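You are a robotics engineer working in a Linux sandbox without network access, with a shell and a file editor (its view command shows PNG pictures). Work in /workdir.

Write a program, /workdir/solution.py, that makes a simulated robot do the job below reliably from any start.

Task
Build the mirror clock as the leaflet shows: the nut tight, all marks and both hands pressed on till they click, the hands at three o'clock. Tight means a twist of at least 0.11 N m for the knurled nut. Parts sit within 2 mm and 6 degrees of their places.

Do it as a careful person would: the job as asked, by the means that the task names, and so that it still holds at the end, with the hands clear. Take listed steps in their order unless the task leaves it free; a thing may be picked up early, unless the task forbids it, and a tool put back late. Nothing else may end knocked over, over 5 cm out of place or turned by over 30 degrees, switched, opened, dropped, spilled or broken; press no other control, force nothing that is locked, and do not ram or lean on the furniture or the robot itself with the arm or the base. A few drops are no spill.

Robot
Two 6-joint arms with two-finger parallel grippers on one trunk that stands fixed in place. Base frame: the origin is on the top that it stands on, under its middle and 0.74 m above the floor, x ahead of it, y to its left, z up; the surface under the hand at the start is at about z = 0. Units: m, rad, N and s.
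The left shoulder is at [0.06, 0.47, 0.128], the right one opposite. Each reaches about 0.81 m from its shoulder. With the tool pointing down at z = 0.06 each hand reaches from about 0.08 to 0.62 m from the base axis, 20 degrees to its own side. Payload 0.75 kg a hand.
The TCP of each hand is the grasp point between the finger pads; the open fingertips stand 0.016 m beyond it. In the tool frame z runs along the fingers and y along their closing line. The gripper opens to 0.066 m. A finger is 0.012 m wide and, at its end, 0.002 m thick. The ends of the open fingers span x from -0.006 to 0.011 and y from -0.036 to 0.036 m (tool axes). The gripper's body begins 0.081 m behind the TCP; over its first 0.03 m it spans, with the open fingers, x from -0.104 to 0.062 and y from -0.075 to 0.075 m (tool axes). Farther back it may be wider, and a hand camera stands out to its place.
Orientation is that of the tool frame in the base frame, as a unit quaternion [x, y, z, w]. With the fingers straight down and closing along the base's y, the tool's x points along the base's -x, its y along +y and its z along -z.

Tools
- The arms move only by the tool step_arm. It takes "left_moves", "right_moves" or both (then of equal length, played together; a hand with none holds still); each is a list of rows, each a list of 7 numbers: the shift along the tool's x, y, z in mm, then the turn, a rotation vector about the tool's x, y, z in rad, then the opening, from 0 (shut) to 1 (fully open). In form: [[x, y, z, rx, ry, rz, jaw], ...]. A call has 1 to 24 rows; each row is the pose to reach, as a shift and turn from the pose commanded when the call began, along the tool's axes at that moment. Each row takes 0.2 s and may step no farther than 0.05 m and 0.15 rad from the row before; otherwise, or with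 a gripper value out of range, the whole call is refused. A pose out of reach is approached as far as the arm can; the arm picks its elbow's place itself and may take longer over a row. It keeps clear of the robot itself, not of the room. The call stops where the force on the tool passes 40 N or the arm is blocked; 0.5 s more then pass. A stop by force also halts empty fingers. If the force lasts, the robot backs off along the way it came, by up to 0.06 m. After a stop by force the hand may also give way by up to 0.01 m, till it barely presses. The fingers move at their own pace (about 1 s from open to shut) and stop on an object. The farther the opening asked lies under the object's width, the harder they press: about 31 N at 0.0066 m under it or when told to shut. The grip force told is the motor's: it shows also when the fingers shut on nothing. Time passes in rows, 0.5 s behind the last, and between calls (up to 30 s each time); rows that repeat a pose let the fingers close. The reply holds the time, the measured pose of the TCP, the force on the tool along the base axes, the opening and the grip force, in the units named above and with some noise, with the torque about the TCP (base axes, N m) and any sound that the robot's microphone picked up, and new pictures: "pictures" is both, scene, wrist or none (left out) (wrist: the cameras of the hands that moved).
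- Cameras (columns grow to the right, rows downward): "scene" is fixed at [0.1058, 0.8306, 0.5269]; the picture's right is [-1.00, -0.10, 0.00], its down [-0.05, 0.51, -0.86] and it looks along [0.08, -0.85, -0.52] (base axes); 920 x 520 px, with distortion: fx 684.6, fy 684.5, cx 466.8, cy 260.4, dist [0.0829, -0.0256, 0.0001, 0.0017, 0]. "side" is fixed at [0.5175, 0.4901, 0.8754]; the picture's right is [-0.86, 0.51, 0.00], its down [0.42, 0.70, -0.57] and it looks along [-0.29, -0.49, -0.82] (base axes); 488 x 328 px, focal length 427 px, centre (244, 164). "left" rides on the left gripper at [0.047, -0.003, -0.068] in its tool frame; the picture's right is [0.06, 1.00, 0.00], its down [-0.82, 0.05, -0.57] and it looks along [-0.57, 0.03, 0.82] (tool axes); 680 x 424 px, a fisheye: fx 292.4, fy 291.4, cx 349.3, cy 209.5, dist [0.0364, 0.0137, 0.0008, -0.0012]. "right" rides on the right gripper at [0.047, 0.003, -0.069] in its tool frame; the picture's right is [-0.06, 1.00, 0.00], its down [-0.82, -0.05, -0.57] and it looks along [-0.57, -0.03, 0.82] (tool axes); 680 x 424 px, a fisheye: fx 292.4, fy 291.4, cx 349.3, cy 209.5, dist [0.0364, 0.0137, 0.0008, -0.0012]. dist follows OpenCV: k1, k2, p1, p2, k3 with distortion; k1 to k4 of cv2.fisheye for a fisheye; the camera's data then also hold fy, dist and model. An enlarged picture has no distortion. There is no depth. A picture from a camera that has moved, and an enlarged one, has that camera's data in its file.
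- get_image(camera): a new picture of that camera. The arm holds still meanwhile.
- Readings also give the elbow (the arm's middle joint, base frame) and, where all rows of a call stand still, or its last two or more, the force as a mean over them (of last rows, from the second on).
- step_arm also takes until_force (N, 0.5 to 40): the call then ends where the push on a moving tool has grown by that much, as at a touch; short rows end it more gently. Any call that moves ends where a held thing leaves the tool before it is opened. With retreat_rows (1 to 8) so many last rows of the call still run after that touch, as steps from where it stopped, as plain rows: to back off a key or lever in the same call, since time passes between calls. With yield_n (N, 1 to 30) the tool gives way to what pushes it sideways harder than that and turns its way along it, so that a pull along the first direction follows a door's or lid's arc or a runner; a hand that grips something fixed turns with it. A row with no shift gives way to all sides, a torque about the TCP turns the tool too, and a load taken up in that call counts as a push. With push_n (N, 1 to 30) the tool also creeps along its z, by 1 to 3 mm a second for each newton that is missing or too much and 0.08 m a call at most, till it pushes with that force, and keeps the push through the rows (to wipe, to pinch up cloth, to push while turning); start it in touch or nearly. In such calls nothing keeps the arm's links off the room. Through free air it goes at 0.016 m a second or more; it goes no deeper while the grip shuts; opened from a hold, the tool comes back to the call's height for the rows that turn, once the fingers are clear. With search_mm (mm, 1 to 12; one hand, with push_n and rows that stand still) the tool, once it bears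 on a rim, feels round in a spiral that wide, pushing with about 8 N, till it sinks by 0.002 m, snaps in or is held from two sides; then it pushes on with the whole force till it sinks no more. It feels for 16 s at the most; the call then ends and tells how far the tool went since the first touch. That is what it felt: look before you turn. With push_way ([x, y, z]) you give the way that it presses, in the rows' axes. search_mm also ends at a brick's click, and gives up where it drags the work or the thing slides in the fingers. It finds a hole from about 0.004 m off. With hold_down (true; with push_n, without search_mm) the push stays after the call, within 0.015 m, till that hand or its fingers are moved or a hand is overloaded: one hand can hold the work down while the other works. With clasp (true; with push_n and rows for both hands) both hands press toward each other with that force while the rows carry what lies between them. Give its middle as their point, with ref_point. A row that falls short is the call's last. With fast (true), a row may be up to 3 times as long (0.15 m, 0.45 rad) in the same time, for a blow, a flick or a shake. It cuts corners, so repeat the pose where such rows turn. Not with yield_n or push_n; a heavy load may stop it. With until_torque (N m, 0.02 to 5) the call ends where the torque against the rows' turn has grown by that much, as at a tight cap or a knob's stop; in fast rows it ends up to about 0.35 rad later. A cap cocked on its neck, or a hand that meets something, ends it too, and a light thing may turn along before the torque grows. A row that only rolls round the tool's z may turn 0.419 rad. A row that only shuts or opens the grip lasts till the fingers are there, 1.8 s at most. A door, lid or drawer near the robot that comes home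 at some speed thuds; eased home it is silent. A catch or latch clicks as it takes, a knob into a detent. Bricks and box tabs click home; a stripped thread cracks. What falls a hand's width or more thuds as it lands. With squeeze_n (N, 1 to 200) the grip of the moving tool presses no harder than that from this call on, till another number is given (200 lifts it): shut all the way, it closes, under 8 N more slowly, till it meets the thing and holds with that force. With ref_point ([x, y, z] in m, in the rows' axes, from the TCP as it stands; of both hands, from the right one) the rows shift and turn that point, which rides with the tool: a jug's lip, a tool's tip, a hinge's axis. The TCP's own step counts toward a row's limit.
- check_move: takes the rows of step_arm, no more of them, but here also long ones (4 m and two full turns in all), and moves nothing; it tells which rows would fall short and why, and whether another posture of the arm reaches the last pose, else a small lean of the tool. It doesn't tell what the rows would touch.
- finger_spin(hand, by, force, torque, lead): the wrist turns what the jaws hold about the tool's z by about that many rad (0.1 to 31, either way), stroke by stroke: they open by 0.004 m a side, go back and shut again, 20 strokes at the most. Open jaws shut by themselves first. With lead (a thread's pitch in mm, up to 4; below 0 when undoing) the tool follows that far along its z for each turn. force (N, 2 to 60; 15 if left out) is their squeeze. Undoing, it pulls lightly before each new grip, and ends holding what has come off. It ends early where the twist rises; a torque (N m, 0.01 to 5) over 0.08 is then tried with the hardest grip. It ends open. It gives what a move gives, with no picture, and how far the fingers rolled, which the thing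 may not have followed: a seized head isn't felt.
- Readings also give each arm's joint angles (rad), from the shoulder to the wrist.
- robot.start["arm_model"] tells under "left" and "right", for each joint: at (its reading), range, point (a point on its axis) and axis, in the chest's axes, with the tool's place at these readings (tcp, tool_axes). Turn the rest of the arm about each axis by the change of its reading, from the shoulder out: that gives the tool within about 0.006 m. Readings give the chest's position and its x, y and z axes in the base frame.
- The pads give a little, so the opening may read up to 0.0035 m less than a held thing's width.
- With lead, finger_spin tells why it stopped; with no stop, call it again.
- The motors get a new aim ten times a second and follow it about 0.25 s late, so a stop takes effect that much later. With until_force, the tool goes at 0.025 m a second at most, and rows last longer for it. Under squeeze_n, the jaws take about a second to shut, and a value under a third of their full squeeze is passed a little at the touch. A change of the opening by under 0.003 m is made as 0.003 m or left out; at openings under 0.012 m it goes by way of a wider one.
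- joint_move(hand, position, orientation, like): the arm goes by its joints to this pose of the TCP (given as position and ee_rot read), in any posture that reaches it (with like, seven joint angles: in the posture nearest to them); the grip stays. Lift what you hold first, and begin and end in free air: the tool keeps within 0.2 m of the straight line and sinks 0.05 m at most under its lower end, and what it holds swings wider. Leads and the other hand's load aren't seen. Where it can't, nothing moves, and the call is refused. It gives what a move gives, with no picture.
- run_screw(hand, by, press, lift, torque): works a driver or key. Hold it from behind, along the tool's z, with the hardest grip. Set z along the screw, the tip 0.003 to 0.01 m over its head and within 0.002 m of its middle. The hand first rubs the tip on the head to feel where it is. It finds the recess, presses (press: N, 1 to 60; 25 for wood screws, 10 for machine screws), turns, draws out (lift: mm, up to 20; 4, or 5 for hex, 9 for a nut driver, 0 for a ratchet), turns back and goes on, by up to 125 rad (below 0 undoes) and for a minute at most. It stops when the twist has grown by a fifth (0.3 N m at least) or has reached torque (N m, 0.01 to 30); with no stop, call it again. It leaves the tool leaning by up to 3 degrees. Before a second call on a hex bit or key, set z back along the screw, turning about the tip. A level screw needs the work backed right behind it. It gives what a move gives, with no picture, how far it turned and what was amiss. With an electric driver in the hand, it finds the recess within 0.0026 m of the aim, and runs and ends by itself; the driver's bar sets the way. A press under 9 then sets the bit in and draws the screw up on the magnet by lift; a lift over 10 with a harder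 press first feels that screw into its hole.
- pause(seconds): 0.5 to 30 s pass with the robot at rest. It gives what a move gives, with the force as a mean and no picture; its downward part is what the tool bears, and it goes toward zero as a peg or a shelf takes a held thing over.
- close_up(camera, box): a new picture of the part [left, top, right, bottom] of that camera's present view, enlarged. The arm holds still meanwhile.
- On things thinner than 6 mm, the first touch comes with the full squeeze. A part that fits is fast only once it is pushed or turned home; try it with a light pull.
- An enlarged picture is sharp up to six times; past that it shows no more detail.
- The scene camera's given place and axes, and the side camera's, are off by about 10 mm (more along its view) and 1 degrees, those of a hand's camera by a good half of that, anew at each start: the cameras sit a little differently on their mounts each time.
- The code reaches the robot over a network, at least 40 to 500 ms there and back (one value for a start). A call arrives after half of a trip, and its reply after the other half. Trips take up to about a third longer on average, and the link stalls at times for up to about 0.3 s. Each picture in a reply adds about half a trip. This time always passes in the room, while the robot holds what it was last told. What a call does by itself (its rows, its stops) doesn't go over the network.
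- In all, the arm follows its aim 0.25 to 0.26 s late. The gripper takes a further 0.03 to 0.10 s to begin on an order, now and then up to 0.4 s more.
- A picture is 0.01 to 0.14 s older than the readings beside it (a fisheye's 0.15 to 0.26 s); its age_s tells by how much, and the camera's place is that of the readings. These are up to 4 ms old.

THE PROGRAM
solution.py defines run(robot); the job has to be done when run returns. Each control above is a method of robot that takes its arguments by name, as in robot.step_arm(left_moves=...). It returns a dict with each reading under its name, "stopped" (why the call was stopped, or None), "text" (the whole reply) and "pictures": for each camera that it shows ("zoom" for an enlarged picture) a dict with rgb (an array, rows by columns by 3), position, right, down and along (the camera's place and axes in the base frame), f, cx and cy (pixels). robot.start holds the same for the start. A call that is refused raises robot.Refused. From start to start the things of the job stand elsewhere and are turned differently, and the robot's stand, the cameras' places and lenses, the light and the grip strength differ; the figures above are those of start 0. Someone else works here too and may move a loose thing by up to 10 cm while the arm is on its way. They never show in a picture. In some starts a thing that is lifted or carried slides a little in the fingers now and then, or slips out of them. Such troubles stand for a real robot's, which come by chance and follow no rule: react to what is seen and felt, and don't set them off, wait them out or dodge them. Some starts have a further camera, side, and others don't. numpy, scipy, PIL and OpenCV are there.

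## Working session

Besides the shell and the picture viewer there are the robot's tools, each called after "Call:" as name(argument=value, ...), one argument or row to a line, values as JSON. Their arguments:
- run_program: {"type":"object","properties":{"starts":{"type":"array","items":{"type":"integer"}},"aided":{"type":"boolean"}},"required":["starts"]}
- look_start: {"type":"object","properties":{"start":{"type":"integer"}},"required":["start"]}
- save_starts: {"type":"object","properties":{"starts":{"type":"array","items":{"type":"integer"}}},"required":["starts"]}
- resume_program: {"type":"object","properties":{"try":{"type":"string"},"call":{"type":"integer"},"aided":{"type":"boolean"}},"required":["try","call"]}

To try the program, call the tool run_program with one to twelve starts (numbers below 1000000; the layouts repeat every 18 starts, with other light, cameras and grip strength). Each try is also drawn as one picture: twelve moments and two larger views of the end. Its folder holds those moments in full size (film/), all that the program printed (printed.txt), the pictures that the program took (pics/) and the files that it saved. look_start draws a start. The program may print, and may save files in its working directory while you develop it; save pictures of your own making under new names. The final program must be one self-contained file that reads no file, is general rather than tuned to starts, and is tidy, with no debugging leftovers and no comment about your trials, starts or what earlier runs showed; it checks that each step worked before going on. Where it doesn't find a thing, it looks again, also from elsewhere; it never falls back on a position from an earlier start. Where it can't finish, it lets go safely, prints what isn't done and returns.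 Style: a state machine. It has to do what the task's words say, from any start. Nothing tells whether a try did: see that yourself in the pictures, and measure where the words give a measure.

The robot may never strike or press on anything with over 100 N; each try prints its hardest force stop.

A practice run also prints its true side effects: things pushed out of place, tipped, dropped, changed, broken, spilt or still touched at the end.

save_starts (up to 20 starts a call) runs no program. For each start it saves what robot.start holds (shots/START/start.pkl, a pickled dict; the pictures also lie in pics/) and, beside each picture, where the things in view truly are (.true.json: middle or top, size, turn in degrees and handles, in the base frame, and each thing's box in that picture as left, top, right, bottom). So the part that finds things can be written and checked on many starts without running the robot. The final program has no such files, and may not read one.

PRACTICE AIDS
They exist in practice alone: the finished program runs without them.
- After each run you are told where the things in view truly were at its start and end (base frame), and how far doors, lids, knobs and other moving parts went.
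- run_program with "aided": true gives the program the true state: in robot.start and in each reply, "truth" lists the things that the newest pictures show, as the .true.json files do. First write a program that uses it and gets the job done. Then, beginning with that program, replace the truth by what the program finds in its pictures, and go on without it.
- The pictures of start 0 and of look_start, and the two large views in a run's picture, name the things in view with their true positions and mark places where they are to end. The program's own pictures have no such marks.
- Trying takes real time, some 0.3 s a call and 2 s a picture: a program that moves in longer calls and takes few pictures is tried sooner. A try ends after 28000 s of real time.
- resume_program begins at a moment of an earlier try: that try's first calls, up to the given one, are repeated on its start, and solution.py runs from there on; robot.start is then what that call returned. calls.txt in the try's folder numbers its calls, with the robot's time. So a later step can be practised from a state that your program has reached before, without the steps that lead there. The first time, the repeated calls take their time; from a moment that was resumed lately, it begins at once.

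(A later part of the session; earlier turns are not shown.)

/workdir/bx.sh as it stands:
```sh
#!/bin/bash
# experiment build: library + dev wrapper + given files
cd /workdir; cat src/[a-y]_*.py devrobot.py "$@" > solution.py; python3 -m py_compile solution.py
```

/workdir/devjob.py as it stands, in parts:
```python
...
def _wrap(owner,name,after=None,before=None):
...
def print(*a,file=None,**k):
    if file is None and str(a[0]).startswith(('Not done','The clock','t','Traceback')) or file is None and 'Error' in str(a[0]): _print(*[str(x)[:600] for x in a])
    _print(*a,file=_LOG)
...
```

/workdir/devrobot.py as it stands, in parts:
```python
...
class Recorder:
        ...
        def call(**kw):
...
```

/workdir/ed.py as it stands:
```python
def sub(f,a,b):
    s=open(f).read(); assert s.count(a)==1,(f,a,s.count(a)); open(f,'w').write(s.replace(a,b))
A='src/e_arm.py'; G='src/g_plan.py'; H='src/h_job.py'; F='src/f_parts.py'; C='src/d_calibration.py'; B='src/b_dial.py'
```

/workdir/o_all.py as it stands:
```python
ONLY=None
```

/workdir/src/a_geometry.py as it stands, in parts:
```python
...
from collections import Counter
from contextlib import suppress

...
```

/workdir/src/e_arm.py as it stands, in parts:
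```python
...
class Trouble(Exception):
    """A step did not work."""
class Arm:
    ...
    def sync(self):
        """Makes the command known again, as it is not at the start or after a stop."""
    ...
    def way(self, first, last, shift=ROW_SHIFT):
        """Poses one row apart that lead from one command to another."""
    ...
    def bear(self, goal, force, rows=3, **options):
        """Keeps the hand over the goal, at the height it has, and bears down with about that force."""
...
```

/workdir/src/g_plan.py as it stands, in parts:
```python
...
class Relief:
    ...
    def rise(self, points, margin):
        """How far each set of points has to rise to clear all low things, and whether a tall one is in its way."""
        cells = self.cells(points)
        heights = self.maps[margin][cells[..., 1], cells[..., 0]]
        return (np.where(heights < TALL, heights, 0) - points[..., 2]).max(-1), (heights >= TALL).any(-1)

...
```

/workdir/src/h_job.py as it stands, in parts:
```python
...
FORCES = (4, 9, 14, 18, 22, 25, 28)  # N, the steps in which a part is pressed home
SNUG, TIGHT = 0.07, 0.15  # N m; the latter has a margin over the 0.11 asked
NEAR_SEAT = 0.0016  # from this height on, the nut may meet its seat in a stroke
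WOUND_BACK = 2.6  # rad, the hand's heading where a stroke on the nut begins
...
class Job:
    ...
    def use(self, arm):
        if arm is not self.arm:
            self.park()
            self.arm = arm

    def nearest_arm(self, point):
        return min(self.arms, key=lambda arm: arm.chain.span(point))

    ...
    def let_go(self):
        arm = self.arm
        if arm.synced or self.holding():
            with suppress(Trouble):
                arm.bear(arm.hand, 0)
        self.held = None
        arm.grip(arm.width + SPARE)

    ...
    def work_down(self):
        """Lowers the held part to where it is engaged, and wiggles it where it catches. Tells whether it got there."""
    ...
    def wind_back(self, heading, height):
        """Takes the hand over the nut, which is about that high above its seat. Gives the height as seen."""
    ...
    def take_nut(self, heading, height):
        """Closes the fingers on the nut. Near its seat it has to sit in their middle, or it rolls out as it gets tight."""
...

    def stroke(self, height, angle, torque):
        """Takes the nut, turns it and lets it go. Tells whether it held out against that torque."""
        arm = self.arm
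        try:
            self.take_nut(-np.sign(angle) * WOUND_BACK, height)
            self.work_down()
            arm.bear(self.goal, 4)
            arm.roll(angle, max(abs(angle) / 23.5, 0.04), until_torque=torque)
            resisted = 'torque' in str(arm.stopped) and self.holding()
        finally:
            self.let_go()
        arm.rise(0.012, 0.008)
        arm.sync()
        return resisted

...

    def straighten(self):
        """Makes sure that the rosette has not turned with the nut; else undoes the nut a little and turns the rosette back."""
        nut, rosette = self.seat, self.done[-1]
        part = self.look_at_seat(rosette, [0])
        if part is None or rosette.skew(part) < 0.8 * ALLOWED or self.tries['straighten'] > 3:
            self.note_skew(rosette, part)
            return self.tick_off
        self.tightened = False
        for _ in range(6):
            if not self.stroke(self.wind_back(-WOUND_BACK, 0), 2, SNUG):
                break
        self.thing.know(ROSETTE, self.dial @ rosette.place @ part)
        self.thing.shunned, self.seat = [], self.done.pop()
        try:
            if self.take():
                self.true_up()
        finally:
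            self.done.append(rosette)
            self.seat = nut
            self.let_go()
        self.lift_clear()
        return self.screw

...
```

Call:
run_program(
  starts=[12,13,15,17,4,11,16,42,20],
)

```text
start 12: the program ran to its end; ended at 668 s after 482 calls; force stops 0; side effects: none; picture: runs/021_start12/film.png
truly, at the start (base frame, m): centre rosette middle [0.289, 0.242, 0.013], turned -156.0 degrees; yellow round mark middle [0.197, -0.231, 0.016], turned -20.0 degrees; green round mark middle [0.204, -0.302, 0.016], turned 37.0 degrees; red diamond mark middle [0.22, -0.182, 0.016], turned -39.0 degrees; green round mark middle [0.135, -0.162, 0.016], turned -161.0 degrees; yellow round mark middle [0.127, -0.332, 0.016], turned -167.0 degrees; red diamond mark middle [0.078, -0.273, 0.016], turned -139.0 degrees; yellow round mark middle [0.172, 0.162, 0.016], turned 29.0 degrees; green round mark middle [0.17, 0.22, 0.016], turned 46.0 degrees; red diamond mark middle [0.17, 0.28, 0.016], turned 63.0 degrees; green round mark middle [0.15, 0.329, 0.016], turned 48.0 degrees; yellow round mark middle [0.091, 0.235, 0.016], turned -153.0 degrees; red diamond mark middle [0.104, 0.169, 0.016], turned -18.0 degrees; knurled nut middle [0.245, -0.347, 0.013], turned -174.0 degrees; hour hand middle [0.292, 0.159, 0.013], turned 175.0 degrees; minute hand middle [0.294, -0.207, 0.015], turned 41.0 degrees
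truly, at the end (base frame, m): centre rosette middle [0.209, -0.019, 0.041], turned 162.0 degrees; yellow round mark middle [0.197, -0.231, 0.016], turned -20.0 degrees; green round mark middle [0.204, -0.302, 0.016], turned 37.0 degrees; red diamond mark middle [0.22, -0.182, 0.016], turned -39.0 degrees; green round mark middle [0.135, -0.162, 0.016], turned -161.0 degrees; yellow round mark middle [0.127, -0.332, 0.016], turned -167.0 degrees; red diamond mark middle [0.078, -0.273, 0.016], turned -139.0 degrees; yellow round mark middle [0.172, 0.162, 0.016], turned 29.0 degrees; green round mark middle [0.17, 0.22, 0.016], turned 46.0 degrees; red diamond mark middle [0.17, 0.28, 0.016], turned 63.0 degrees; green round mark middle [0.15, 0.329, 0.016], turned 48.0 degrees; yellow round mark middle [0.091, 0.235, 0.016], turned -153.0 degrees; red diamond mark middle [0.104, 0.169, 0.016], turned -18.0 degrees; knurled nut middle [0.208, -0.019, 0.05], turned -139.0 degrees; hour hand middle [0.208, -0.043, 0.062], turned -90.0 degrees; minute hand middle [0.244, -0.016, 0.073], turned -85.0 degrees
The clock is built.
t668 calls 482 pics 110

start 13: the program ran to its end; ended at 634 s after 480 calls; force stops 0; side effects: none; picture: runs/021_start13/film.png
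truly, at the start (base frame, m): centre rosette middle [0.421, 0.207, 0.013], turned 165.0 degrees; yellow round mark middle [0.271, -0.256, 0.016], turned -11.0 degrees; green round mark middle [0.283, -0.323, 0.016], turned -78.0 degrees; red diamond mark middle [0.341, -0.215, 0.016], turned 94.0 degrees; green round mark middle [0.218, -0.23, 0.016], turned -22.0 degrees; yellow round mark middle [0.232, -0.317, 0.016], turned -38.0 degrees; red diamond mark middle [0.167, -0.277, 0.013], turned 5.0 degrees; yellow round mark middle [0.272, 0.112, 0.016], turned 29.0 degrees; green round mark middle [0.252, 0.182, 0.016], turned -79.0 degrees; red diamond mark middle [0.275, 0.262, 0.016], turned 175.0 degrees; green round mark middle [0.211, 0.216, 0.016], turned -8.0 degrees; yellow round mark middle [0.086, 0.149, 0.008], turned -173.0 degrees; red diamond mark middle [0.158, 0.054, 0.008], turned -105.0 degrees; knurled nut middle [0.348, -0.293, 0.013], turned 54.0 degrees; hour hand middle [0.41, 0.12, 0.013], turned -42.0 degrees; minute hand middle [0.396, -0.285, 0.015], turned -170.0 degrees
truly, at the end (base frame, m): centre rosette middle [0.298, -0.074, 0.041], turned 128.0 degrees; yellow round mark middle [0.271, -0.256, 0.016], turned -11.0 degrees; green round mark middle [0.283, -0.323, 0.016], turned -78.0 degrees; red diamond mark middle [0.341, -0.215, 0.016], turned 94.0 degrees; green round mark middle [0.218, -0.23, 0.016], turned -22.0 degrees; yellow round mark middle [0.232, -0.317, 0.016], turned -38.0 degrees; red diamond mark middle [0.167, -0.277, 0.013], turned 5.0 degrees; yellow round mark middle [0.272, 0.112, 0.016], turned 29.0 degrees; green round mark middle [0.252, 0.182, 0.016], turned -79.0 degrees; red diamond mark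 middle [0.275, 0.262, 0.016], turned 175.0 degrees; green round mark middle [0.211, 0.216, 0.016], turned -8.0 degrees; yellow round mark middle [0.086, 0.149, 0.008], turned -173.0 degrees; red diamond mark middle [0.158, 0.054, 0.008], turned -105.0 degrees; knurled nut middle [0.298, -0.074, 0.05], turned 71.0 degrees; hour hand middle [0.299, -0.098, 0.062], turned -89.0 degrees; minute hand middle [0.334, -0.074, 0.073], turned -89.0 degrees
The clock is built.
t634 calls 480 pics 112

start 15: the program ran to its end; ended at 801 s after 503 calls; force stops 0; side effects: none; picture: runs/021_start15/film.png
truly, at the start (base frame, m): centre rosette middle [0.405, 0.161, 0.013], turned -23.0 degrees; yellow round mark middle [0.21, -0.271, 0.016], turned -169.0 degrees; green round mark middle [0.217, -0.317, 0.016], turned -165.0 degrees; red diamond mark middle [0.27, -0.182, 0.016], turned -39.0 degrees; green round mark middle [0.134, -0.19, 0.016], turned -116.0 degrees; yellow round mark middle [0.168, -0.3, 0.016], turned -5.0 degrees; red diamond mark middle [0.165, -0.24, 0.016], turned 12.0 degrees; yellow round mark middle [0.222, 0.162, 0.016], turned 29.0 degrees; green round mark middle [0.198, 0.208, 0.016], turned 4.0 degrees; red diamond mark middle [0.22, 0.28, 0.016], turned 63.0 degrees; green round mark middle [0.17, 0.317, 0.016], turned -91.0 degrees; yellow round mark middle [0.009, 0.163, 0.008], turned -157.0 degrees; red diamond mark middle [0.165, 0.16, 0.016], turned 114.0 degrees; knurled nut middle [0.275, -0.264, 0.013], turned -49.0 degrees; hour hand middle [0.308, 0.191, 0.013], turned 70.0 degrees; minute hand middle [0.346, -0.235, 0.015], turned -170.0 degrees
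truly, at the end (base frame, m): centre rosette middle [0.254, -0.02, 0.041], turned 20.0 degrees; yellow round mark middle [0.21, -0.271, 0.016], turned -169.0 degrees; green round mark middle [0.217, -0.317, 0.016], turned -165.0 degrees; red diamond mark middle [0.27, -0.182, 0.016], turned -39.0 degrees; green round mark middle [0.134, -0.19, 0.016], turned -116.0 degrees; yellow round mark middle [0.168, -0.3, 0.016], turned -5.0 degrees; red diamond mark middle [0.165, -0.24, 0.016], turned 12.0 degrees; yellow round mark middle [0.222, 0.162, 0.016], turned 29.0 degrees; green round mark middle [0.198, 0.208, 0.016], turned 4.0 degrees; red diamond mark middle [0.22, 0.28, 0.016], turned 63.0 degrees; green round mark middle [0.17, 0.317, 0.016], turned -91.0 degrees; yellow round mark middle [0.009, 0.163, 0.008], turned -157.0 degrees; red diamond mark middle [0.165, 0.16, 0.016], turned 114.0 degrees; knurled nut middle [0.255, -0.02, 0.05], turned -43.0 degrees; hour hand middle [0.255, -0.043, 0.062], turned -89.0 degrees; minute hand middle [0.29, -0.019, 0.073], turned -88.0 degrees
The clock is built.
t801 calls 503 pics 120

start 17: the program ran to its end; ended at 664 s after 470 calls; force stops 0; side effects: none; picture: runs/021_start17/film.png
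truly, at the start (base frame, m): centre rosette middle [0.336, 0.301, 0.013], turned -122.0 degrees; yellow round mark middle [0.219, -0.256, 0.016], turned -154.0 degrees; green round mark middle [0.224, -0.347, 0.016], turned 157.0 degrees; red diamond mark middle [0.281, -0.218, 0.016], turned -92.0 degrees; green round mark middle [0.149, -0.159, 0.016], turned 59.0 degrees; yellow round mark middle [0.137, -0.319, 0.016], turned -121.0 degrees; red diamond mark middle [0.145, -0.241, 0.016], turned -176.0 degrees; yellow round mark middle [0.222, 0.162, 0.016], turned 29.0 degrees; green round mark middle [0.22, 0.22, 0.016], turned 46.0 degrees; red diamond mark middle [0.21, 0.29, 0.016], turned 88.0 degrees; green round mark middle [0.165, 0.325, 0.016], turned 94.0 degrees; yellow round mark middle [0.153, 0.212, 0.016], turned 154.0 degrees; red diamond mark middle [0.165, 0.16, 0.016], turned 114.0 degrees; knurled nut middle [0.292, -0.343, 0.013], turned -7.0 degrees; hour hand middle [0.351, 0.195, 0.013], turned 22.0 degrees; minute hand middle [0.346, -0.245, 0.015], turned 138.0 degrees
truly, at the end (base frame, m): centre rosette middle [0.252, -0.025, 0.041], turned -162.0 degrees; yellow round mark middle [0.219, -0.256, 0.016], turned -154.0 degrees; green round mark middle [0.224, -0.347, 0.016], turned 157.0 degrees; red diamond mark middle [0.281, -0.218, 0.016], turned -92.0 degrees; green round mark middle [0.149, -0.159, 0.016], turned 59.0 degrees; yellow round mark middle [0.137, -0.319, 0.016], turned -121.0 degrees; red diamond mark middle [0.145, -0.241, 0.016], turned -176.0 degrees; yellow round mark middle [0.222, 0.162, 0.016], turned 29.0 degrees; green round mark middle [0.22, 0.22, 0.016], turned 46.0 degrees; red diamond mark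 middle [0.21, 0.29, 0.016], turned 88.0 degrees; green round mark middle [0.165, 0.325, 0.016], turned 94.0 degrees; yellow round mark middle [0.153, 0.212, 0.016], turned 154.0 degrees; red diamond mark middle [0.165, 0.16, 0.016], turned 114.0 degrees; knurled nut middle [0.253, -0.025, 0.05], turned 25.0 degrees; hour hand middle [0.253, -0.049, 0.062], turned -90.0 degrees; minute hand middle [0.289, -0.025, 0.073], turned -91.0 degrees
The clock is built.
t664 calls 470 pics 114

start 4: the program ran to its end; ended at 543 s after 390 calls; force stops 0; side effects: none; picture: runs/021_start4/film.png
truly, at the start (base frame, m): centre rosette middle [0.403, 0.262, 0.013], turned 17.0 degrees; yellow round mark middle [0.272, -0.292, 0.016], turned -73.0 degrees; green round mark middle [0.274, -0.352, 0.016], turned -56.0 degrees; red diamond mark middle [0.32, -0.232, 0.016], turned -39.0 degrees; green round mark middle [0.246, -0.235, 0.016], turned -163.0 degrees; yellow round mark middle [0.202, -0.351, 0.016], turned -22.0 degrees; red diamond mark middle [0.154, -0.277, 0.01], turned 100.0 degrees; yellow round mark middle [0.272, 0.112, 0.016], turned 29.0 degrees; green round mark middle [0.262, 0.215, 0.016], turned -163.0 degrees; red diamond mark middle [0.277, 0.288, 0.013], turned 74.0 degrees; green round mark middle [0.185, 0.239, 0.016], turned -43.0 degrees; yellow round mark middle [0.06, 0.162, 0.008], turned 127.0 degrees; red diamond mark middle [0.057, 0.071, 0.008], turned -61.0 degrees; knurled nut middle [0.381, -0.365, 0.013], turned -31.0 degrees; hour hand middle [0.404, 0.152, 0.013], turned 29.0 degrees; minute hand middle [0.415, -0.286, 0.015], turned -164.0 degrees
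truly, at the end (base frame, m): centre rosette middle [0.306, -0.062, 0.041], turned -17.0 degrees; yellow round mark middle [0.272, -0.292, 0.016], turned -73.0 degrees; green round mark middle [0.274, -0.352, 0.016], turned -56.0 degrees; red diamond mark middle [0.32, -0.232, 0.016], turned -39.0 degrees; green round mark middle [0.246, -0.235, 0.016], turned -163.0 degrees; yellow round mark middle [0.202, -0.351, 0.016], turned -22.0 degrees; red diamond mark middle [0.154, -0.277, 0.01], turned 100.0 degrees; yellow round mark middle [0.272, 0.112, 0.016], turned 29.0 degrees; green round mark middle [0.262, 0.215, 0.016], turned -163.0 degrees; red diamond mark middle [0.277, 0.288, 0.013], turned 73.0 degrees; green round mark middle [0.185, 0.239, 0.016], turned -43.0 degrees; yellow round mark middle [0.06, 0.162, 0.008], turned 127.0 degrees; red diamond mark middle [0.057, 0.071, 0.008], turned -61.0 degrees; knurled nut middle [0.306, -0.063, 0.05], turned 0.0 degrees; hour hand middle [0.306, -0.087, 0.062], turned -89.0 degrees; minute hand middle [0.341, -0.063, 0.073], turned -89.0 degrees
The clock is built.
t543 calls 390 pics 90

start 11: the program ran to its end; ended at 683 s after 532 calls; force stops 0; side effects: none; picture: runs/021_start11/film.png
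truly, at the start (base frame, m): centre rosette middle [0.427, 0.195, 0.013], turned -176.0 degrees; yellow round mark middle [0.272, -0.342, 0.016], turned -73.0 degrees; green round mark middle [0.232, -0.467, 0.011], turned 177.0 degrees; red diamond mark middle [0.348, -0.274, 0.016], turned -6.0 degrees; green round mark middle [0.213, -0.27, 0.016], turned 97.0 degrees; yellow round mark middle [0.177, -0.465, 0.011], turned -173.0 degrees; red diamond mark middle [0.215, -0.34, 0.016], turned 12.0 degrees; yellow round mark middle [0.272, 0.062, 0.016], turned 29.0 degrees; green round mark middle [0.27, 0.12, 0.016], turned 46.0 degrees; red diamond mark middle [0.27, 0.18, 0.016], turned 63.0 degrees; green round mark middle [0.218, 0.205, 0.016], turned 152.0 degrees; yellow round mark middle [0.115, 0.109, 0.008], turned 101.0 degrees; red diamond mark middle [0.164, 0.095, 0.012], turned -160.0 degrees; knurled nut middle [0.334, -0.453, 0.011], turned -72.0 degrees; hour hand middle [0.325, 0.081, 0.013], turned 117.0 degrees; minute hand middle [0.396, -0.335, 0.015], turned -170.0 degrees
truly, at the end (base frame, m): centre rosette middle [0.304, -0.113, 0.041], turned 163.0 degrees; yellow round mark middle [0.272, -0.342, 0.016], turned -73.0 degrees; green round mark middle [0.232, -0.467, 0.011], turned 177.0 degrees; red diamond mark middle [0.348, -0.274, 0.016], turned -6.0 degrees; green round mark middle [0.213, -0.27, 0.016], turned 97.0 degrees; yellow round mark middle [0.177, -0.465, 0.011], turned -173.0 degrees; red diamond mark middle [0.215, -0.34, 0.016], turned 12.0 degrees; yellow round mark middle [0.272, 0.062, 0.016], turned 29.0 degrees; green round mark middle [0.27, 0.12, 0.016], turned 46.0 degrees; red diamond mark middle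 [0.27, 0.18, 0.016], turned 63.0 degrees; green round mark middle [0.218, 0.205, 0.016], turned 152.0 degrees; yellow round mark middle [0.115, 0.109, 0.008], turned 101.0 degrees; red diamond mark middle [0.163, 0.095, 0.012], turned -159.0 degrees; knurled nut middle [0.305, -0.114, 0.05], turned 68.0 degrees; hour hand middle [0.305, -0.137, 0.062], turned -89.0 degrees; minute hand middle [0.34, -0.113, 0.073], turned -89.0 degrees
The clock is built.
t683 calls 532 pics 126

start 16: the program ran to its end; ended at 737 s after 536 calls; force stops 0; side effects: none; picture: runs/021_start16/film.png
truly, at the start (base frame, m): centre rosette middle [0.399, 0.217, 0.013], turned 97.0 degrees; yellow round mark middle [0.22, -0.204, 0.016], turned 18.0 degrees; green round mark middle [0.192, -0.306, 0.016], turned -130.0 degrees; red diamond mark middle [0.286, -0.177, 0.016], turned 71.0 degrees; green round mark middle [0.163, -0.164, 0.016], turned 7.0 degrees; yellow round mark middle [0.145, -0.291, 0.016], turned 123.0 degrees; red diamond mark middle [0.132, -0.215, 0.016], turned 40.0 degrees; yellow round mark middle [0.222, 0.162, 0.016], turned 29.0 degrees; green round mark middle [0.22, 0.22, 0.016], turned 46.0 degrees; red diamond mark middle [0.185, 0.351, 0.01], turned 3.0 degrees; green round mark middle [0.054, 0.232, 0.008], turned 148.0 degrees; yellow round mark middle [0.162, 0.222, 0.016], turned 97.0 degrees; red diamond mark middle [0.041, 0.124, 0.008], turned 72.0 degrees; knurled nut middle [0.263, -0.257, 0.013], turned 14.0 degrees; hour hand middle [0.328, 0.198, 0.013], turned 99.0 degrees; minute hand middle [0.346, -0.235, 0.015], turned -170.0 degrees
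truly, at the end (base frame, m): centre rosette middle [0.253, -0.025, 0.041], turned 18.0 degrees; yellow round mark middle [0.22, -0.204, 0.016], turned 18.0 degrees; green round mark middle [0.192, -0.306, 0.016], turned -130.0 degrees; red diamond mark middle [0.286, -0.177, 0.016], turned 71.0 degrees; green round mark middle [0.163, -0.164, 0.016], turned 7.0 degrees; yellow round mark middle [0.145, -0.291, 0.016], turned 123.0 degrees; red diamond mark middle [0.132, -0.215, 0.016], turned 40.0 degrees; yellow round mark middle [0.222, 0.162, 0.016], turned 29.0 degrees; green round mark middle [0.22, 0.22, 0.016], turned 46.0 degrees; red diamond mark middle [0.185, 0.351, 0.01], turned 3.0 degrees; green round mark middle [0.054, 0.232, 0.008], turned 148.0 degrees; yellow round mark middle [0.162, 0.222, 0.016], turned 97.0 degrees; red diamond mark middle [0.041, 0.124, 0.008], turned 72.0 degrees; knurled nut middle [0.253, -0.025, 0.05], turned 22.0 degrees; hour hand middle [0.253, -0.049, 0.062], turned -90.0 degrees; minute hand middle [0.289, -0.025, 0.073], turned -89.0 degrees
The clock is built.
t737 calls 536 pics 122

start 42: the program ran to its end; ended at 613 s after 475 calls; force stops 0; side effects: none; picture: runs/021_start42/film.png
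truly, at the start (base frame, m): centre rosette middle [0.368, 0.317, 0.005], turned -2.0 degrees; yellow round mark middle [0.272, -0.292, 0.016], turned -73.0 degrees; green round mark middle [0.29, -0.343, 0.016], turned 90.0 degrees; red diamond mark middle [0.335, -0.262, 0.016], turned -25.0 degrees; green round mark middle [0.193, -0.239, 0.016], turned 61.0 degrees; yellow round mark middle [0.203, -0.372, 0.016], turned 21.0 degrees; red diamond mark middle [0.199, -0.314, 0.016], turned 66.0 degrees; yellow round mark middle [0.272, 0.112, 0.016], turned 29.0 degrees; green round mark middle [0.27, 0.17, 0.016], turned 46.0 degrees; red diamond mark middle [0.27, 0.23, 0.016], turned 63.0 degrees; green round mark middle [0.186, 0.342, 0.008], turned 118.0 degrees; yellow round mark middle [0.041, 0.123, 0.008], turned 36.0 degrees; red diamond mark middle [0.204, 0.149, 0.016], turned 91.0 degrees; knurled nut middle [0.335, -0.33, 0.013], turned -90.0 degrees; hour hand middle [0.378, 0.136, 0.013], turned 6.0 degrees; minute hand middle [0.41, -0.257, 0.015], turned 126.0 degrees
truly, at the end (base frame, m): centre rosette middle [0.306, -0.06, 0.041], turned -54.0 degrees; yellow round mark middle [0.272, -0.292, 0.016], turned -73.0 degrees; green round mark middle [0.29, -0.343, 0.016], turned 90.0 degrees; red diamond mark middle [0.335, -0.262, 0.016], turned -24.0 degrees; green round mark middle [0.193, -0.239, 0.016], turned 61.0 degrees; yellow round mark middle [0.203, -0.372, 0.016], turned 21.0 degrees; red diamond mark middle [0.199, -0.314, 0.016], turned 66.0 degrees; yellow round mark middle [0.272, 0.112, 0.016], turned 29.0 degrees; green round mark middle [0.27, 0.17, 0.016], turned 46.0 degrees; red diamond mark middle [0.27, 0.23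, 0.016], turned 63.0 degrees; green round mark middle [0.186, 0.342, 0.008], turned 118.0 degrees; yellow round mark middle [0.041, 0.123, 0.008], turned 36.0 degrees; red diamond mark middle [0.204, 0.149, 0.016], turned 91.0 degrees; knurled nut middle [0.306, -0.06, 0.05], turned -80.0 degrees; hour hand middle [0.306, -0.084, 0.062], turned -90.0 degrees; minute hand middle [0.342, -0.06, 0.073], turned -90.0 degrees
The clock is built.
t613 calls 475 pics 100

start 20: the program ran to its end; ended at 630 s after 490 calls; force stops 0; side effects: none; picture: runs/021_start20/film.png
truly, at the start (base frame, m): centre rosette middle [0.375, 0.244, 0.013], turned -153.0 degrees; yellow round mark middle [0.222, -0.242, 0.016], turned -73.0 degrees; green round mark middle [0.251, -0.309, 0.016], turned -4.0 degrees; red diamond mark middle [0.27, -0.182, 0.016], turned -39.0 degrees; green round mark middle [0.172, -0.161, 0.016], turned -154.0 degrees; yellow round mark middle [0.106, -0.338, 0.011], turned -86.0 degrees; red diamond mark middle [0.165, -0.24, 0.016], turned 12.0 degrees; yellow round mark middle [0.198, 0.143, 0.016], turned 57.0 degrees; green round mark middle [0.24, 0.236, 0.016], turned 86.0 degrees; red diamond mark middle [0.22, 0.28, 0.016], turned 63.0 degrees; green round mark middle [-0.006, 0.322, 0.008], turned 106.0 degrees; yellow round mark middle [0.115, 0.223, 0.012], turned 101.0 degrees; red diamond mark middle [0.037, 0.097, 0.008], turned -117.0 degrees; knurled nut middle [0.318, -0.265, 0.013], turned 115.0 degrees; hour hand middle [0.297, 0.192, 0.013], turned -65.0 degrees; minute hand middle [0.388, -0.183, 0.015], turned -75.0 degrees
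truly, at the end (base frame, m): centre rosette middle [0.256, -0.016, 0.041], turned -162.0 degrees; yellow round mark middle [0.222, -0.242, 0.016], turned -73.0 degrees; green round mark middle [0.251, -0.309, 0.016], turned -4.0 degrees; red diamond mark middle [0.27, -0.182, 0.016], turned -39.0 degrees; green round mark middle [0.172, -0.161, 0.016], turned -154.0 degrees; yellow round mark middle [0.106, -0.338, 0.011], turned -86.0 degrees; red diamond mark middle [0.165, -0.24, 0.016], turned 12.0 degrees; yellow round mark middle [0.198, 0.143, 0.016], turned 57.0 degrees; green round mark middle [0.24, 0.236, 0.016], turned 86.0 degrees; red diamond mark middle [0.22, 0.28, 0.016], turned 63.0 degrees; green round mark middle [-0.006, 0.322, 0.008], turned 106.0 degrees; yellow round mark middle [0.115, 0.223, 0.012], turned 100.0 degrees; red diamond mark middle [0.037, 0.097, 0.008], turned -117.0 degrees; knurled nut middle [0.256, -0.016, 0.05], turned 137.0 degrees; hour hand middle [0.256, -0.04, 0.062], turned -89.0 degrees; minute hand middle [0.291, -0.016, 0.073], turned -89.0 degrees
The clock is built.
t630 calls 490 pics 120
```

```bash
cd /workdir; for s in 12 13 15 17 4 11 16 42 20; do echo "--- $s $(grep FORCED runs/021_start$s/log.txt)"; awk '/^== screw/{f=1} f' runs/021_start$s/log.txt | python3 -c "
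import sys,re
o=[]
for l in sys.stdin:
    if l.startswith('== '): 
        w=l.split(); 
        o.append('\n'+w[1].upper()+':' if w[1] in('screw','straighten') else w[1][:3]+':')
    elif l.startswith('!!'): o.append(l.strip()[:90])
    elif l.startswith('seated'):
        m=re.match(r'seated \[(.*?), (.*?), (.*?)\] t(\S+) y(\S+)',l); o.append(f'z{m[3]}/y{m[5]}' if m else 'None')
    elif l.startswith('held'):
        m=re.match(r'held \[(.*?), (.*?), (.*?)\]',l); o.append(f'(h{m[1]},{m[3]})')
    elif 'until_torque' in l:
        m=re.search(r'stopped in row (\d+) \(\w+ hand\): the (\w+)',l); n=re.search(r' n(\d+)\]',l)[1]; o.append(f'S{m[1]}{m[2][0]}/{n}' if m else f'-/{n}')
print(' '.join(o))
"; done
```

```text
--- 12 FORCED 2

SCREW: z4.9/y-3.3 -/24 z4.4/y3.2 -/24 z3.9/y1.1 -/24 z3.1/y6.2 -/24 z2.5/y-3.3 -/24 z1.9/y0.8 -/24 z1.2/y-0.0 (h1.5,-4.3) -/24 z0.7/y-0.2 (h1.4,-5.9) -/24 z0.4/y-0.6 (h-0.2,-4.6) S19t/24 z0.4/y-4.8 (h0.3,-3.6) S8t/8 
STRAIGHTEN: z0.9/y-8.9 z0.4/y-0.6 (h1.0,-3.3) S3t/24 z0.3/y6.5 (h1.1,-4.4) -/24 (h0.3,-3.6) 
SCREW: z0.5/y-0.0 (h1.2,-4.5) S19t/24 z0.5/y-0.2 (h1.6,-3.1) S8t/8 
STRAIGHTEN: z0.8/y-0.8 cho: loo: pic: car: (h1.7,-4.2) ins: (h1.5,-4.2) che: z1.1/y-0.3 cho: loo: pic: car: (h0.6,-3.4) ins: (h0.5,-3.1) che: z1.8/y0.8 pre: che: z-0.4/y5.1 cho: fin:
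--- 13 FORCED 1

SCREW: z4.8/y-3.6 -/24 z4.2/y-7.1 -/24 z3.5/y-6.1 -/24 z2.8/y5.9 -/24 z2.4/y1.1 -/24 z1.5/y6.5 (h0.1,-3.5) -/24 z1.3/y4.2 (h0.6,-4.6) -/24 z1.0/y1.4 (h-0.3,-4.7) -/24 z0.5/y-1.1 (h-0.5,-3.0) -/24 z0.4/y2.0 (h-0.2,-3.2) S21t/24 z0.3/y-0.8 (h0.4,-4.1) S4t/8 
STRAIGHTEN: z0.8/y9.6 z0.3/y1.2 (h1.4,-5.7) -/24 (h0.1,-3.2) 
SCREW: z0.3/y-7.7 (h-1.5,-1.5) S22t/24 z0.2/y3.6 (h-0.6,-2.8) S3t/8 
STRAIGHTEN: z0.8/y0.5 cho: loo: pic: car: (h1.7,-2.7) ins: (h1.3,-1.7) che: z1.2/y-0.0 pre: che: z-0.4/y-0.3 cho: loo: pic: car: (h1.0,-4.2) ins: (h0.4,-4.5) che: z-0.1/y-0.2 cho: fin:
--- 15 FORCED 1

SCREW: z5.0/y-4.0 -/24 z4.4/y4.2 -/24 z3.7/y3.1 -/24 z3.1/y-0.5 -/24 z2.4/y0.9 -/24 z1.7/y4.4 -/24 z1.0/y0.9 (h0.0,-3.2) -/24 z0.8/y-3.4 (h-0.5,-3.7) -/24 z0.5/y1.5 (h-0.1,-1.5) S17t/24 z0.4/y-1.9 (h0.3,-2.2) S3t/8 
STRAIGHTEN: z1.1/y10.1 z0.4/y-1.4 (h0.2,-5.1) S3t/24 z0.3/y2.7 (h2.3,-4.3) (h0.6,-4.7) -/24 (h-0.5,-3.0) 
SCREW: z0.4/y0.2 (h0.6,-2.6) S22t/24 z0.6/y-1.0 (h0.5,-5.0) S4t/8 
STRAIGHTEN: z0.6/y0.9 cho: loo: pic: car: (h1.5,-1.4) ins: (h1.3,-1.5) che: z-0.2/y0.1 cho: loo: cho: loo: pic: car: (h1.2,-6.2) ins: (h1.3,-5.9) che: z1.5/y-0.9 pre: che: z0.1/y0.3 cho: fin:
--- 17 FORCED 1

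SCREW: z5.1/y4.2 -/24 z4.3/y-4.2 -/24 z3.8/y6.1 -/24 z3.1/y0.4 -/24 z2.4/y1.6 -/24 z1.8/y3.6 -/24 z1.1/y6.4 (h1.5,-4.6) -/24 z0.7/y-0.5 (h0.7,-2.0) -/24 z0.5/y7.8 (h0.7,-4.4) -/24 z0.5/y-3.5 (h0.2,-3.8) S18t/24 z0.4/y-5.5 (h0.8,-3.8) S3t/8 
STRAIGHTEN: z1.0/y9.8 z0.4/y-1.8 (h1.1,-4.3) S3t/24 z0.3/y-2.9 (h-1.1,-2.6) -/24 (h-2.2,-4.0) 
SCREW: z0.5/y-8.4 (h0.6,-4.0) S20t/24 z0.2/y-6.6 (h1.0,-2.8) S3t/8 
STRAIGHTEN: z0.9/y0.7 cho: loo: pic: car: (h0.2,-2.7) ins: (h-0.5,-1.8) che: z-0.1/y0.2 cho: loo: pic: car: (h-0.4,-5.7) (h-1.4,-3.6) ins: (h-1.5,-3.9) che: z-0.2/y-0.0 cho: fin:
--- 4 FORCED 0

SCREW: z4.9/y1.1 -/24 z4.2/y-8.3 -/24 z3.5/y0.5 -/24 z3.1/y1.1 -/24 z2.4/y5.3 -/24 z1.8/y4.5 -/24 z1.2/y-6.5 (h1.9,-6.2) -/24 z0.8/y2.8 (h0.5,-3.6) -/24 z0.4/y-1.3 (h0.6,-3.1) S19t/24 z0.3/y3.4 (h0.2,-4.7) S7t/8 
STRAIGHTEN: z0.8/y0.1 cho: loo: pic: car: (h-2.1,-3.3) (h-2.1,-3.3) ins: (h-2.5,-2.5) che: z0.2/y0.3 cho: loo: pic: car: (h1.4,-3.7) ins: (h2.5,-6.2) che: z1.5/y-1.1 pre: che: z-0.1/y-0.2 cho: fin:
--- 11 FORCED 1

SCREW: z5.1/y-1.6 -/24 z4.2/y-0.1 -/24 z3.5/y-2.9 -/24 z3.0/y1.5 -/24 z2.4/y-2.7 -/24 z1.6/y4.5 (h0.6,-3.5) -/24 z1.3/y2.3 (h0.9,-4.0) -/24 z0.9/y5.2 (h1.0,-3.9) -/24 z0.7/y-0.4 (h1.6,-4.2) -/24 z0.4/y-6.8 (h0.7,-3.4) S22t/24 z0.1/y-2.3 (h1.3,-4.9) S3t/8 
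STRAIGHTEN: z0.7/y9.8 z0.9/y-1.8 (h0.7,-4.1) S3t/24 z0.6/y0.7 (h3.1,-4.8) (h1.1,-4.8) -/24 (h-0.4,-3.0) 
SCREW: z0.6/y-5.1 (h1.3,-4.0) S22t/24 z0.3/y-5.4 (h1.1,-3.3) S3t/8 
STRAIGHTEN: z0.8/y0.4 cho: loo: pic: car: set: (h-1.6,-4.8) cho: loo: pic: car: (h-0.3,-4.1) ins: (h-0.5,-4.0) che: z0.7/y-0.2 cho: loo: pic: car: (h1.7,-5.3) ins: (h2.1,-5.3) che: z-0.2/y-0.1 cho: fin:
--- 16 FORCED 2

SCREW: z4.9/y-1.4 -/24 z4.4/y3.3 -/24 z3.5/y1.3 -/24 z2.9/y0.4 -/24 z2.5/y2.4 -/24 z1.6/y1.2 -/24 z1.2/y0.1 (h-0.6,-2.4) -/24 z0.8/y5.6 (h0.1,-3.6) -/24 z0.5/y-2.4 (h1.6,-6.1) S17t/24 z0.4/y-1.3 (h2.1,-5.6) (h1.6,-5.8) S3t/8 
STRAIGHTEN: z0.7/y-8.7 z0.4/y4.5 (h4.5,-6.3) (h1.0,-5.6) S3t/24 z0.2/y-1.4 (h1.1,-3.0) S3t/24 z0.2/y0.7 (h0.2,-3.0) S3t/24 z0.3/y-2.8 (h-0.2,-2.3) -/24 (h0.4,-3.8) 
SCREW: z0.6/y1.6 (h0.7,-4.2) S21t/24 z0.3/y-0.4 (h-0.2,-3.0) S3t/8 
STRAIGHTEN: z0.5/y-0.6 cho: loo: pic: car: (h0.8,-2.1) ins: (h0.3,-1.5) che: z0.2/y-0.1 cho: loo: pic: car: (h1.2,-6.2) ins: (h1.2,-6.2) che: z-0.3/y0.7 cho: fin:
--- 42 FORCED 0

SCREW: z4.9/y-3.1 -/24 z4.3/y-2.2 -/24 z3.7/y-2.5 -/24 z2.9/y-4.0 -/24 z2.5/y3.3 -/24 z1.8/y-2.4 -/24 z1.1/y0.2 (h1.6,-4.6) -/24 z0.9/y1.5 (h0.3,-3.0) -/24 z0.6/y0.0 (h1.0,-2.1) S24t/24 z0.6/y2.5 (h1.2,-4.6) S4t/8 
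STRAIGHTEN: z0.7/y-0.2 cho: loo: pic: car: (h-2.7,-4.1) ins: (h-3.0,-3.5) che: z1.4/y0.4 pre: che: z-0.2/y0.2 cho: loo: pic: car: (h-1.6,-6.8) (h-1.6,-6.6) (h-1.6,-6.7) (h-2.1,-5.9) !! carry Trouble('the part does not come to rest over its seat') rec: car: (h-1.9,-6.3) (h-2.2,-5.7) ins: (h-2.0,-6.0) che: z1.9/y-0.7 pre: che: z-0.0/y0.4 cho: fin:
--- 20 FORCED 2

SCREW: z5.0/y-0.5 -/24 z4.3/y2.7 -/24 z3.8/y0.7 -/24 z2.9/y1.6 -/24 z2.4/y1.0 -/24 z1.6/y0.9 (h0.2,-2.0) -/24 z1.5/y-3.1 (h1.0,-2.5) -/24 z1.1/y0.3 (h1.3,-3.6) -/24 z0.9/y0.6 (h2.5,-3.6) (h0.3,-3.7) -/24 z0.5/y-4.9 (h3.0,-4.4) (h0.2,-2.7) S21t/24 z0.3/y0.2 (h1.0,-3.6) S4t/8 
STRAIGHTEN: z0.9/y-8.8 z0.5/y3.2 (h0.5,-3.5) S2t/24 z0.3/y3.6 (h-0.0,-2.9) -/24 (h-1.0,-4.4) 
SCREW: z0.5/y1.3 (h0.5,-2.3) S22t/24 z0.4/y-0.2 (h1.2,-3.2) S3t/8 
STRAIGHTEN: z0.9/y-0.7 cho: loo: pic: car: (h-1.4,-2.7) ins: (h-1.5,-2.8) che: z0.1/y0.3 cho: loo: pic: car: (h0.7,-5.1) ins: (h1.0,-5.5) che: z-0.2/y0.0 cho: fin:
```

```bash
cd /workdir && grep -n -B3 -A1 'stopped in row 21' runs/021_start13/log.txt | cut -c1-200 | head; grep -c crack runs/0{19,20,21}*/log.txt | grep -v ':0'; sed -n 1,3p runs/021_start13/calls.txt | cut -c1-200; cp solution.py my/sol_021.py; cat shots/13/pics/*left.true.json 2>/dev/null | head -c 900; ls shots/13
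```

```text
421-held [-0.2, 0.2, -3.2] t0.9 y153.0
422-  [280 step_ r t384 w1551 n3]  [297.7 -69.5  65.3] F [3.0, 4.2, 11.6] w 0.0239 32.5  
423-   bear 4 off [-0.2, -0.1, -0.7, 5.6, 1.8, -2.2]
424:  [281 step_ r t392 w1636 n24] {'until_torque': 0.07} [299.6 -66.8  64.9] F [0.1, 0.7, 0.9] w 0.0237 32.7 stopped in row 21 (right hand): the torque grew by the amount asked; t 
425-   roll q5 -0.583 torque [0.06, 0.0, -0.2]
1 0.8 s joint_move
2 1.8 s pause
3 1.9 s get_image
{"time_s": 0.0, "things": [{"name": "centre rosette", "centre": [0.421, 0.207, 0.013], "size": [0.052, 0.055, 0.01], "yaw": 165.0, "tilt": 0, "foot_top_z": [0.008, 0.018], "box": [462, 134, 512, 173]}, {"name": "yellow round mark", "centre": [0.271, -0.256, 0.016], "size": [0.022, 0.022, 0.016], "yaw": -11.0, "tilt": 0, "foot_top_z": [0.008, 0.024], "box": [64, 0, 99, 36]}, {"name": "green round mark", "centre": [0.283, -0.323, 0.016], "size": [0.022, 0.022, 0.016], "yaw": -78.0, "tilt": 0, "foot_top_z": [0.008, 0.024], "box": [33, 21, 64, 56]}, {"name": "red diamond mark", "centre": [0.341, -0.215, 0.016], "size": [0.028, 0.028, 0.016], "yaw": 94.0, "tilt": 0, "foot_top_z": [0.008, 0.024], "box": [100, 57, 131, 91]}, {"name": "green round mark", "centre": [0.218, -0.23, 0.016], "size": [0.022, 0.022, 0.016], "yaw": -22.0, "tilt": 0, "foot_top_z": [0.008, 0.024], "box": [71, -56, 116, -1pics
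start.pkl
```

```bash
cd /workdir && cat > solution.py <<'EOF'
import numpy as np
def run(robot):
    def state(tag):
        ts=[robot.pause(seconds=0.5)['right_torque'][2] for _ in range(5)]
        r=robot.get_image(camera='right')
        y={t['name']:t['yaw'] for t in r['truth']['things']} if isinstance(r['truth'],dict) else {t['name']:t['yaw'] for t in r['truth']}
        p=robot.pause(seconds=0.5)
        print(tag,'q',round(np.degrees(p['right_joint angles'][6]),1),'T',round(np.mean(ts),3),round(np.std(ts),3),'nut',y.get('knurled nut'),'ros',y.get('centre rosette'),'w',p['right_width'],flush=True)
    def roll(a,n=1):
        robot.step_arm(right_moves=[[0,0,0,0,0,a*(k+1)/n,0] for k in range(n)])
    state('start')
    roll(1.6,12); state('free')
    for k in range(24):
        roll(0.035); state(f'cw{k}')
    for k in range(14):
        roll(-0.03); state(f'ccw{k}')
EOF
```

```text
(no output)
```

Call:
resume_program(
  try="021_start13",
  call=280,
  aided=true,
)

```text
start 13: the program ran to its end; ended at 672 s after 319 calls; force stops 0; side effects: mc nut is still touched; picture: runs/022_start13/film.png
truly, at the start (base frame, m): centre rosette middle [0.421, 0.207, 0.013], turned 165.0 degrees; yellow round mark middle [0.271, -0.256, 0.016], turned -11.0 degrees; green round mark middle [0.283, -0.323, 0.016], turned -78.0 degrees; red diamond mark middle [0.341, -0.215, 0.016], turned 94.0 degrees; green round mark middle [0.218, -0.23, 0.016], turned -22.0 degrees; yellow round mark middle [0.232, -0.317, 0.016], turned -38.0 degrees; red diamond mark middle [0.167, -0.277, 0.013], turned 5.0 degrees; yellow round mark middle [0.272, 0.112, 0.016], turned 29.0 degrees; green round mark middle [0.252, 0.182, 0.016], turned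 -79.0 degrees; red diamond mark middle [0.275, 0.262, 0.016], turned 175.0 degrees; green round mark middle [0.211, 0.216, 0.016], turned -8.0 degrees; yellow round mark middle [0.086, 0.149, 0.008], turned -173.0 degrees; red diamond mark middle [0.158, 0.054, 0.008], turned -105.0 degrees; knurled nut middle [0.348, -0.293, 0.013], turned 54.0 degrees; hour hand middle [0.41, 0.12, 0.013], turned -42.0 degrees; minute hand middle [0.396, -0.285, 0.015], turned -170.0 degrees
truly, at the end (base frame, m): centre rosette middle [0.299, -0.074, 0.041], turned 136.0 degrees; yellow round mark middle [0.27, -0.257, 0.016], turned -11.0 degrees; green round mark middle [0.282, -0.324, 0.016], turned -78.0 degrees; red diamond mark middle [0.34, -0.216, 0.016], turned 94.0 degrees; green round mark middle [0.217, -0.231, 0.016], turned -22.0 degrees; yellow round mark middle [0.231, -0.318, 0.016], turned -38.0 degrees; red diamond mark middle [0.165, -0.277, 0.013], turned 6.0 degrees; yellow round mark middle [0.271, 0.111, 0.016], turned 29.0 degrees; green round mark middle [0.251, 0.181, 0.016], turned -79.0 degrees; red diamond mark middle [0.274, 0.261, 0.016], turned 175.0 degrees; green round mark middle [0.21, 0.215, 0.016], turned -8.0 degrees; yellow round mark middle [0.086, 0.149, 0.008], turned -173.0 degrees; red diamond mark middle [0.158, 0.054, 0.008], turned -105.0 degrees; knurled nut middle [0.299, -0.074, 0.05], turned 73.0 degrees; hour hand middle [0.409, 0.119, 0.013], turned -42.0 degrees; minute hand middle [0.395, -0.286, 0.014], turned -170.0 degrees
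start q -148.0 T -0.01 0.029 nut -171.0 ros 136.0 w 0.0239
free q -56.4 T 0.114 0.021 nut 99.0 ros 136.0 w 0.0238
cw0 q -54.8 T 0.12 0.014 nut 98.0 ros 136.0 w 0.0238
cw1 q -52.6 T 0.112 0.024 nut 96.0 ros 136.0 w 0.0238
cw2 q -50.4 T 0.104 0.027 nut 94.0 ros 136.0 w 0.0238
cw3 q -48.4 T 0.126 0.023 nut 92.0 ros 136.0 w 0.0238
cw4 q -46.5 T 0.128 0.015 nut 90.0 ros 136.0 w 0.0237
cw5 q -44.6 T 0.118 0.03 nut 88.0 ros 136.0 w 0.0237
cw6 q -42.7 T 0.162 0.028 nut 86.0 ros 136.0 w 0.0237
cw7 q -40.7 T 0.092 0.01 nut 84.0 ros 136.0 w 0.0237
cw8 q -38.4 T 0.124 0.008 nut 82.0 ros 136.0 w 0.0237
cw9 q -36.5 T 0.178 0.028 nut 80.0 ros 136.0 w 0.0237
cw10 q -34.5 T 0.154 0.026 nut 79.0 ros 136.0 w 0.0237
cw11 q -32.2 T 0.188 0.03 nut 77.0 ros 136.0 w 0.0237
cw12 q -31.0 T 0.27 0.033 nut 76.0 ros 136.0 w 0.0237
cw13 q -28.7 T 0.214 0.026 nut 74.0 ros 136.0 w 0.0237
cw14 q -26.5 T 0.238 0.026 nut 73.0 ros 136.0 w 0.0237
cw15 q -24.8 T 0.308 0.053 nut 72.0 ros 136.0 w 0.0237
cw16 q -22.7 T 0.276 0.024 nut 70.0 ros 136.0 w 0.0238
cw17 q -21.0 T 0.34 0.037 nut 69.0 ros 136.0 w 0.0238
cw18 q -18.7 T 0.324 0.036 nut 68.0 ros 136.0 w 0.0238
cw19 q -17.1 T 0.37 0.03 nut 66.0 ros 136.0 w 0.0238
cw20 q -15.0 T 0.348 0.022 nut 65.0 ros 136.0 w 0.0239
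cw21 q -12.6 T 0.326 0.036 nut 64.0 ros 136.0 w 0.0239
cw22 q -11.0 T 0.368 0.048 nut 64.0 ros 136.0 w 0.0241
cw23 q -8.6 T 0.286 0.042 nut 64.0 ros 136.0 w 0.0242
ccw0 q -9.4 T -0.154 0.017 nut 64.0 ros 136.0 w 0.0241
ccw1 q -11.2 T -0.17 0.015 nut 64.0 ros 136.0 w 0.0241
ccw2 q -12.8 T -0.142 0.053 nut 64.0 ros 136.0 w 0.0239
ccw3 q -14.8 T -0.074 0.028 nut 64.0 ros 136.0 w 0.0238
ccw4 q -16.5 T -0.138 0.048 nut 64.0 ros 136.0 w 0.0237
ccw5 q -17.9 T -0.23 0.006 nut 64.0 ros 136.0 w 0.0237
ccw6 q -19.4 T -0.286 0.014 nut 64.0 ros 136.0 w 0.0237
ccw7 q -21.1 T -0.346 0.033 nut 64.0 ros 136.0 w 0.0237
ccw8 q -22.8 T -0.37 0.043 nut 65.0 ros 136.0 w 0.0237
ccw9 q -24.6 T -0.352 0.029 nut 66.0 ros 136.0 w 0.0237
ccw10 q -26.3 T -0.312 0.045 nut 68.0 ros 136.0 w 0.0237
ccw11 q -28.1 T -0.33 0.047 nut 70.0 ros 136.0 w 0.0237
ccw12 q -29.9 T -0.312 0.029 nut 72.0 ros 136.0 w 0.0237
ccw13 q -31.5 T -0.282 0.028 nut 73.0 ros 136.0 w 0.0237
```

```bash
cd /workdir
cat > v_tmp.py <<'EOF'
from ed import *
s=open(H).read()
a=s.index("    def stroke(self, height, angle, torque):")
b=s.index("    def straighten(self):")
new='''    @contextmanager
    def nut_in_hand(self, heading, height):
        """Takes the nut and bears on it; afterwards lets it go whatever happens."""
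        try:
            self.take_nut(heading, height)
            self.work_down()
            self.arm.bear(self.goal, 4)
            yield
        finally:
            self.let_go()
        self.arm.rise(0.012, 0.008)
        self.arm.sync()

    def stroke(self, height, angle):
        """Turns the nut by that much in one call. Tells whether it was found snug on the way."""
        with self.nut_in_hand(-np.sign(angle) * WOUND_BACK, height):
            self.arm.roll(angle, abs(angle) / 23.5, until_torque=SNUG)
            return 'torque' in str(self.arm.stopped)

    def tighten(self, height):
        """Turns the snug nut on in small steps. Gives the greatest torque that it took."""
        friction, torques = np.mean([self.arm.torque_after(-0.05) for _ in range(2)]), [0]
        with self.nut_in_hand(WOUND_BACK, height):
            while len(torques) < 8 and max(torques) < TIGHT + 0.03:
                torques.append(self.arm.torque_after(-0.05) - friction)
        return max(torques)

    def screw(self):
        """Runs the nut down stroke by stroke, slowly near its seat, and tightens it."""
        self.use(self.nearest_arm(self.dial[:3, 3]))
        height, snug = self.seat.engaged, False
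        for _ in range(24):
            height = self.wind_back(WOUND_BACK, height)
            if snug and height < 0.0012:
                torque = self.tighten(height)
                snug, self.tightened = torque > SNUG, torque > TIGHT
                if self.tightened:
                    return self.straighten
            else:
                snug = self.stroke(height, -2 * WOUND_BACK if height > NEAR_SEAT else -2.4)
        raise Trouble('the nut does not get tight')

'''
open(H,'w').write(s[:a]+new+s[b:])
sub(H,"self.stroke(self.wind_back(-WOUND_BACK, 0), 2, SNUG)","self.stroke(self.wind_back(-WOUND_BACK, 0), 2)")
sub(H,"SNUG, TIGHT = 0.07, 0.15","SNUG, TIGHT = 0.07, 0.16")
open(A,'a').write('''
    def torque_after(self, angle):
        """Rolls the hand a little. Gives the torque that then stands against that, the joint's friction included."""
        self.roll(angle, 0.1)
        return -np.sign(angle) * np.mean([self.robot.pause(seconds=0.5)[self.side + '_torque'][2] for _ in range(4)])
''')
sub('src/a_geometry.py',"from contextlib import suppress","from contextlib import contextmanager, suppress")
EOF
python3 v_tmp.py && cat >> devjob.py <<'EOF'
_wrap(Arm,'torque_after',after=lambda r,s,a:f'torque {r:.3f}')
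_wrap(Job,'tighten',after=lambda r,s,h:f'tighten {r:.3f}')
def _truth(s):
    t=s.robot.truth
    if not t: return ''
    t=t['things'] if isinstance(t,dict) else t
    return 'TRUE '+' '.join(f"{x['name']} {x['yaw']}" for x in t if 'nut' in x['name'] or 'rosette' in x['name'])
_wrap(Job,'look_at_seat',after=lambda r,s,*a:_truth(s))
_wrap(Job,'wind_back',after=lambda r,s,*a:_truth(s))
EOF
./bx.sh devjob.py o_all.py && echo ok; sed -n 1,30p src/a_geometry.py
```

```text
ok
import re
from collections import Counter
from contextlib import contextmanager, suppress

import cv2
import numpy as np
from scipy.ndimage import gaussian_filter
from scipy.spatial.transform import Rotation

# ---------------------------------------------------------------- geometry

UP = np.array([0.0, 0.0, 1.0])
DOWN = np.diag([-1.0, 1.0, -1.0])
SMALL = np.repeat([0.001, 0.01], 3)  # a twist's natural units


def rot(vector):
    return cv2.Rodrigues(np.asarray(vector, float).reshape(3, 1))[0]


def rotvec(matrix):
    return Rotation.from_matrix(matrix).as_rotvec()


def rot_x(a):
    return rot([a, 0, 0])


def rot_y(a):
    return rot([0, a, 0])
```

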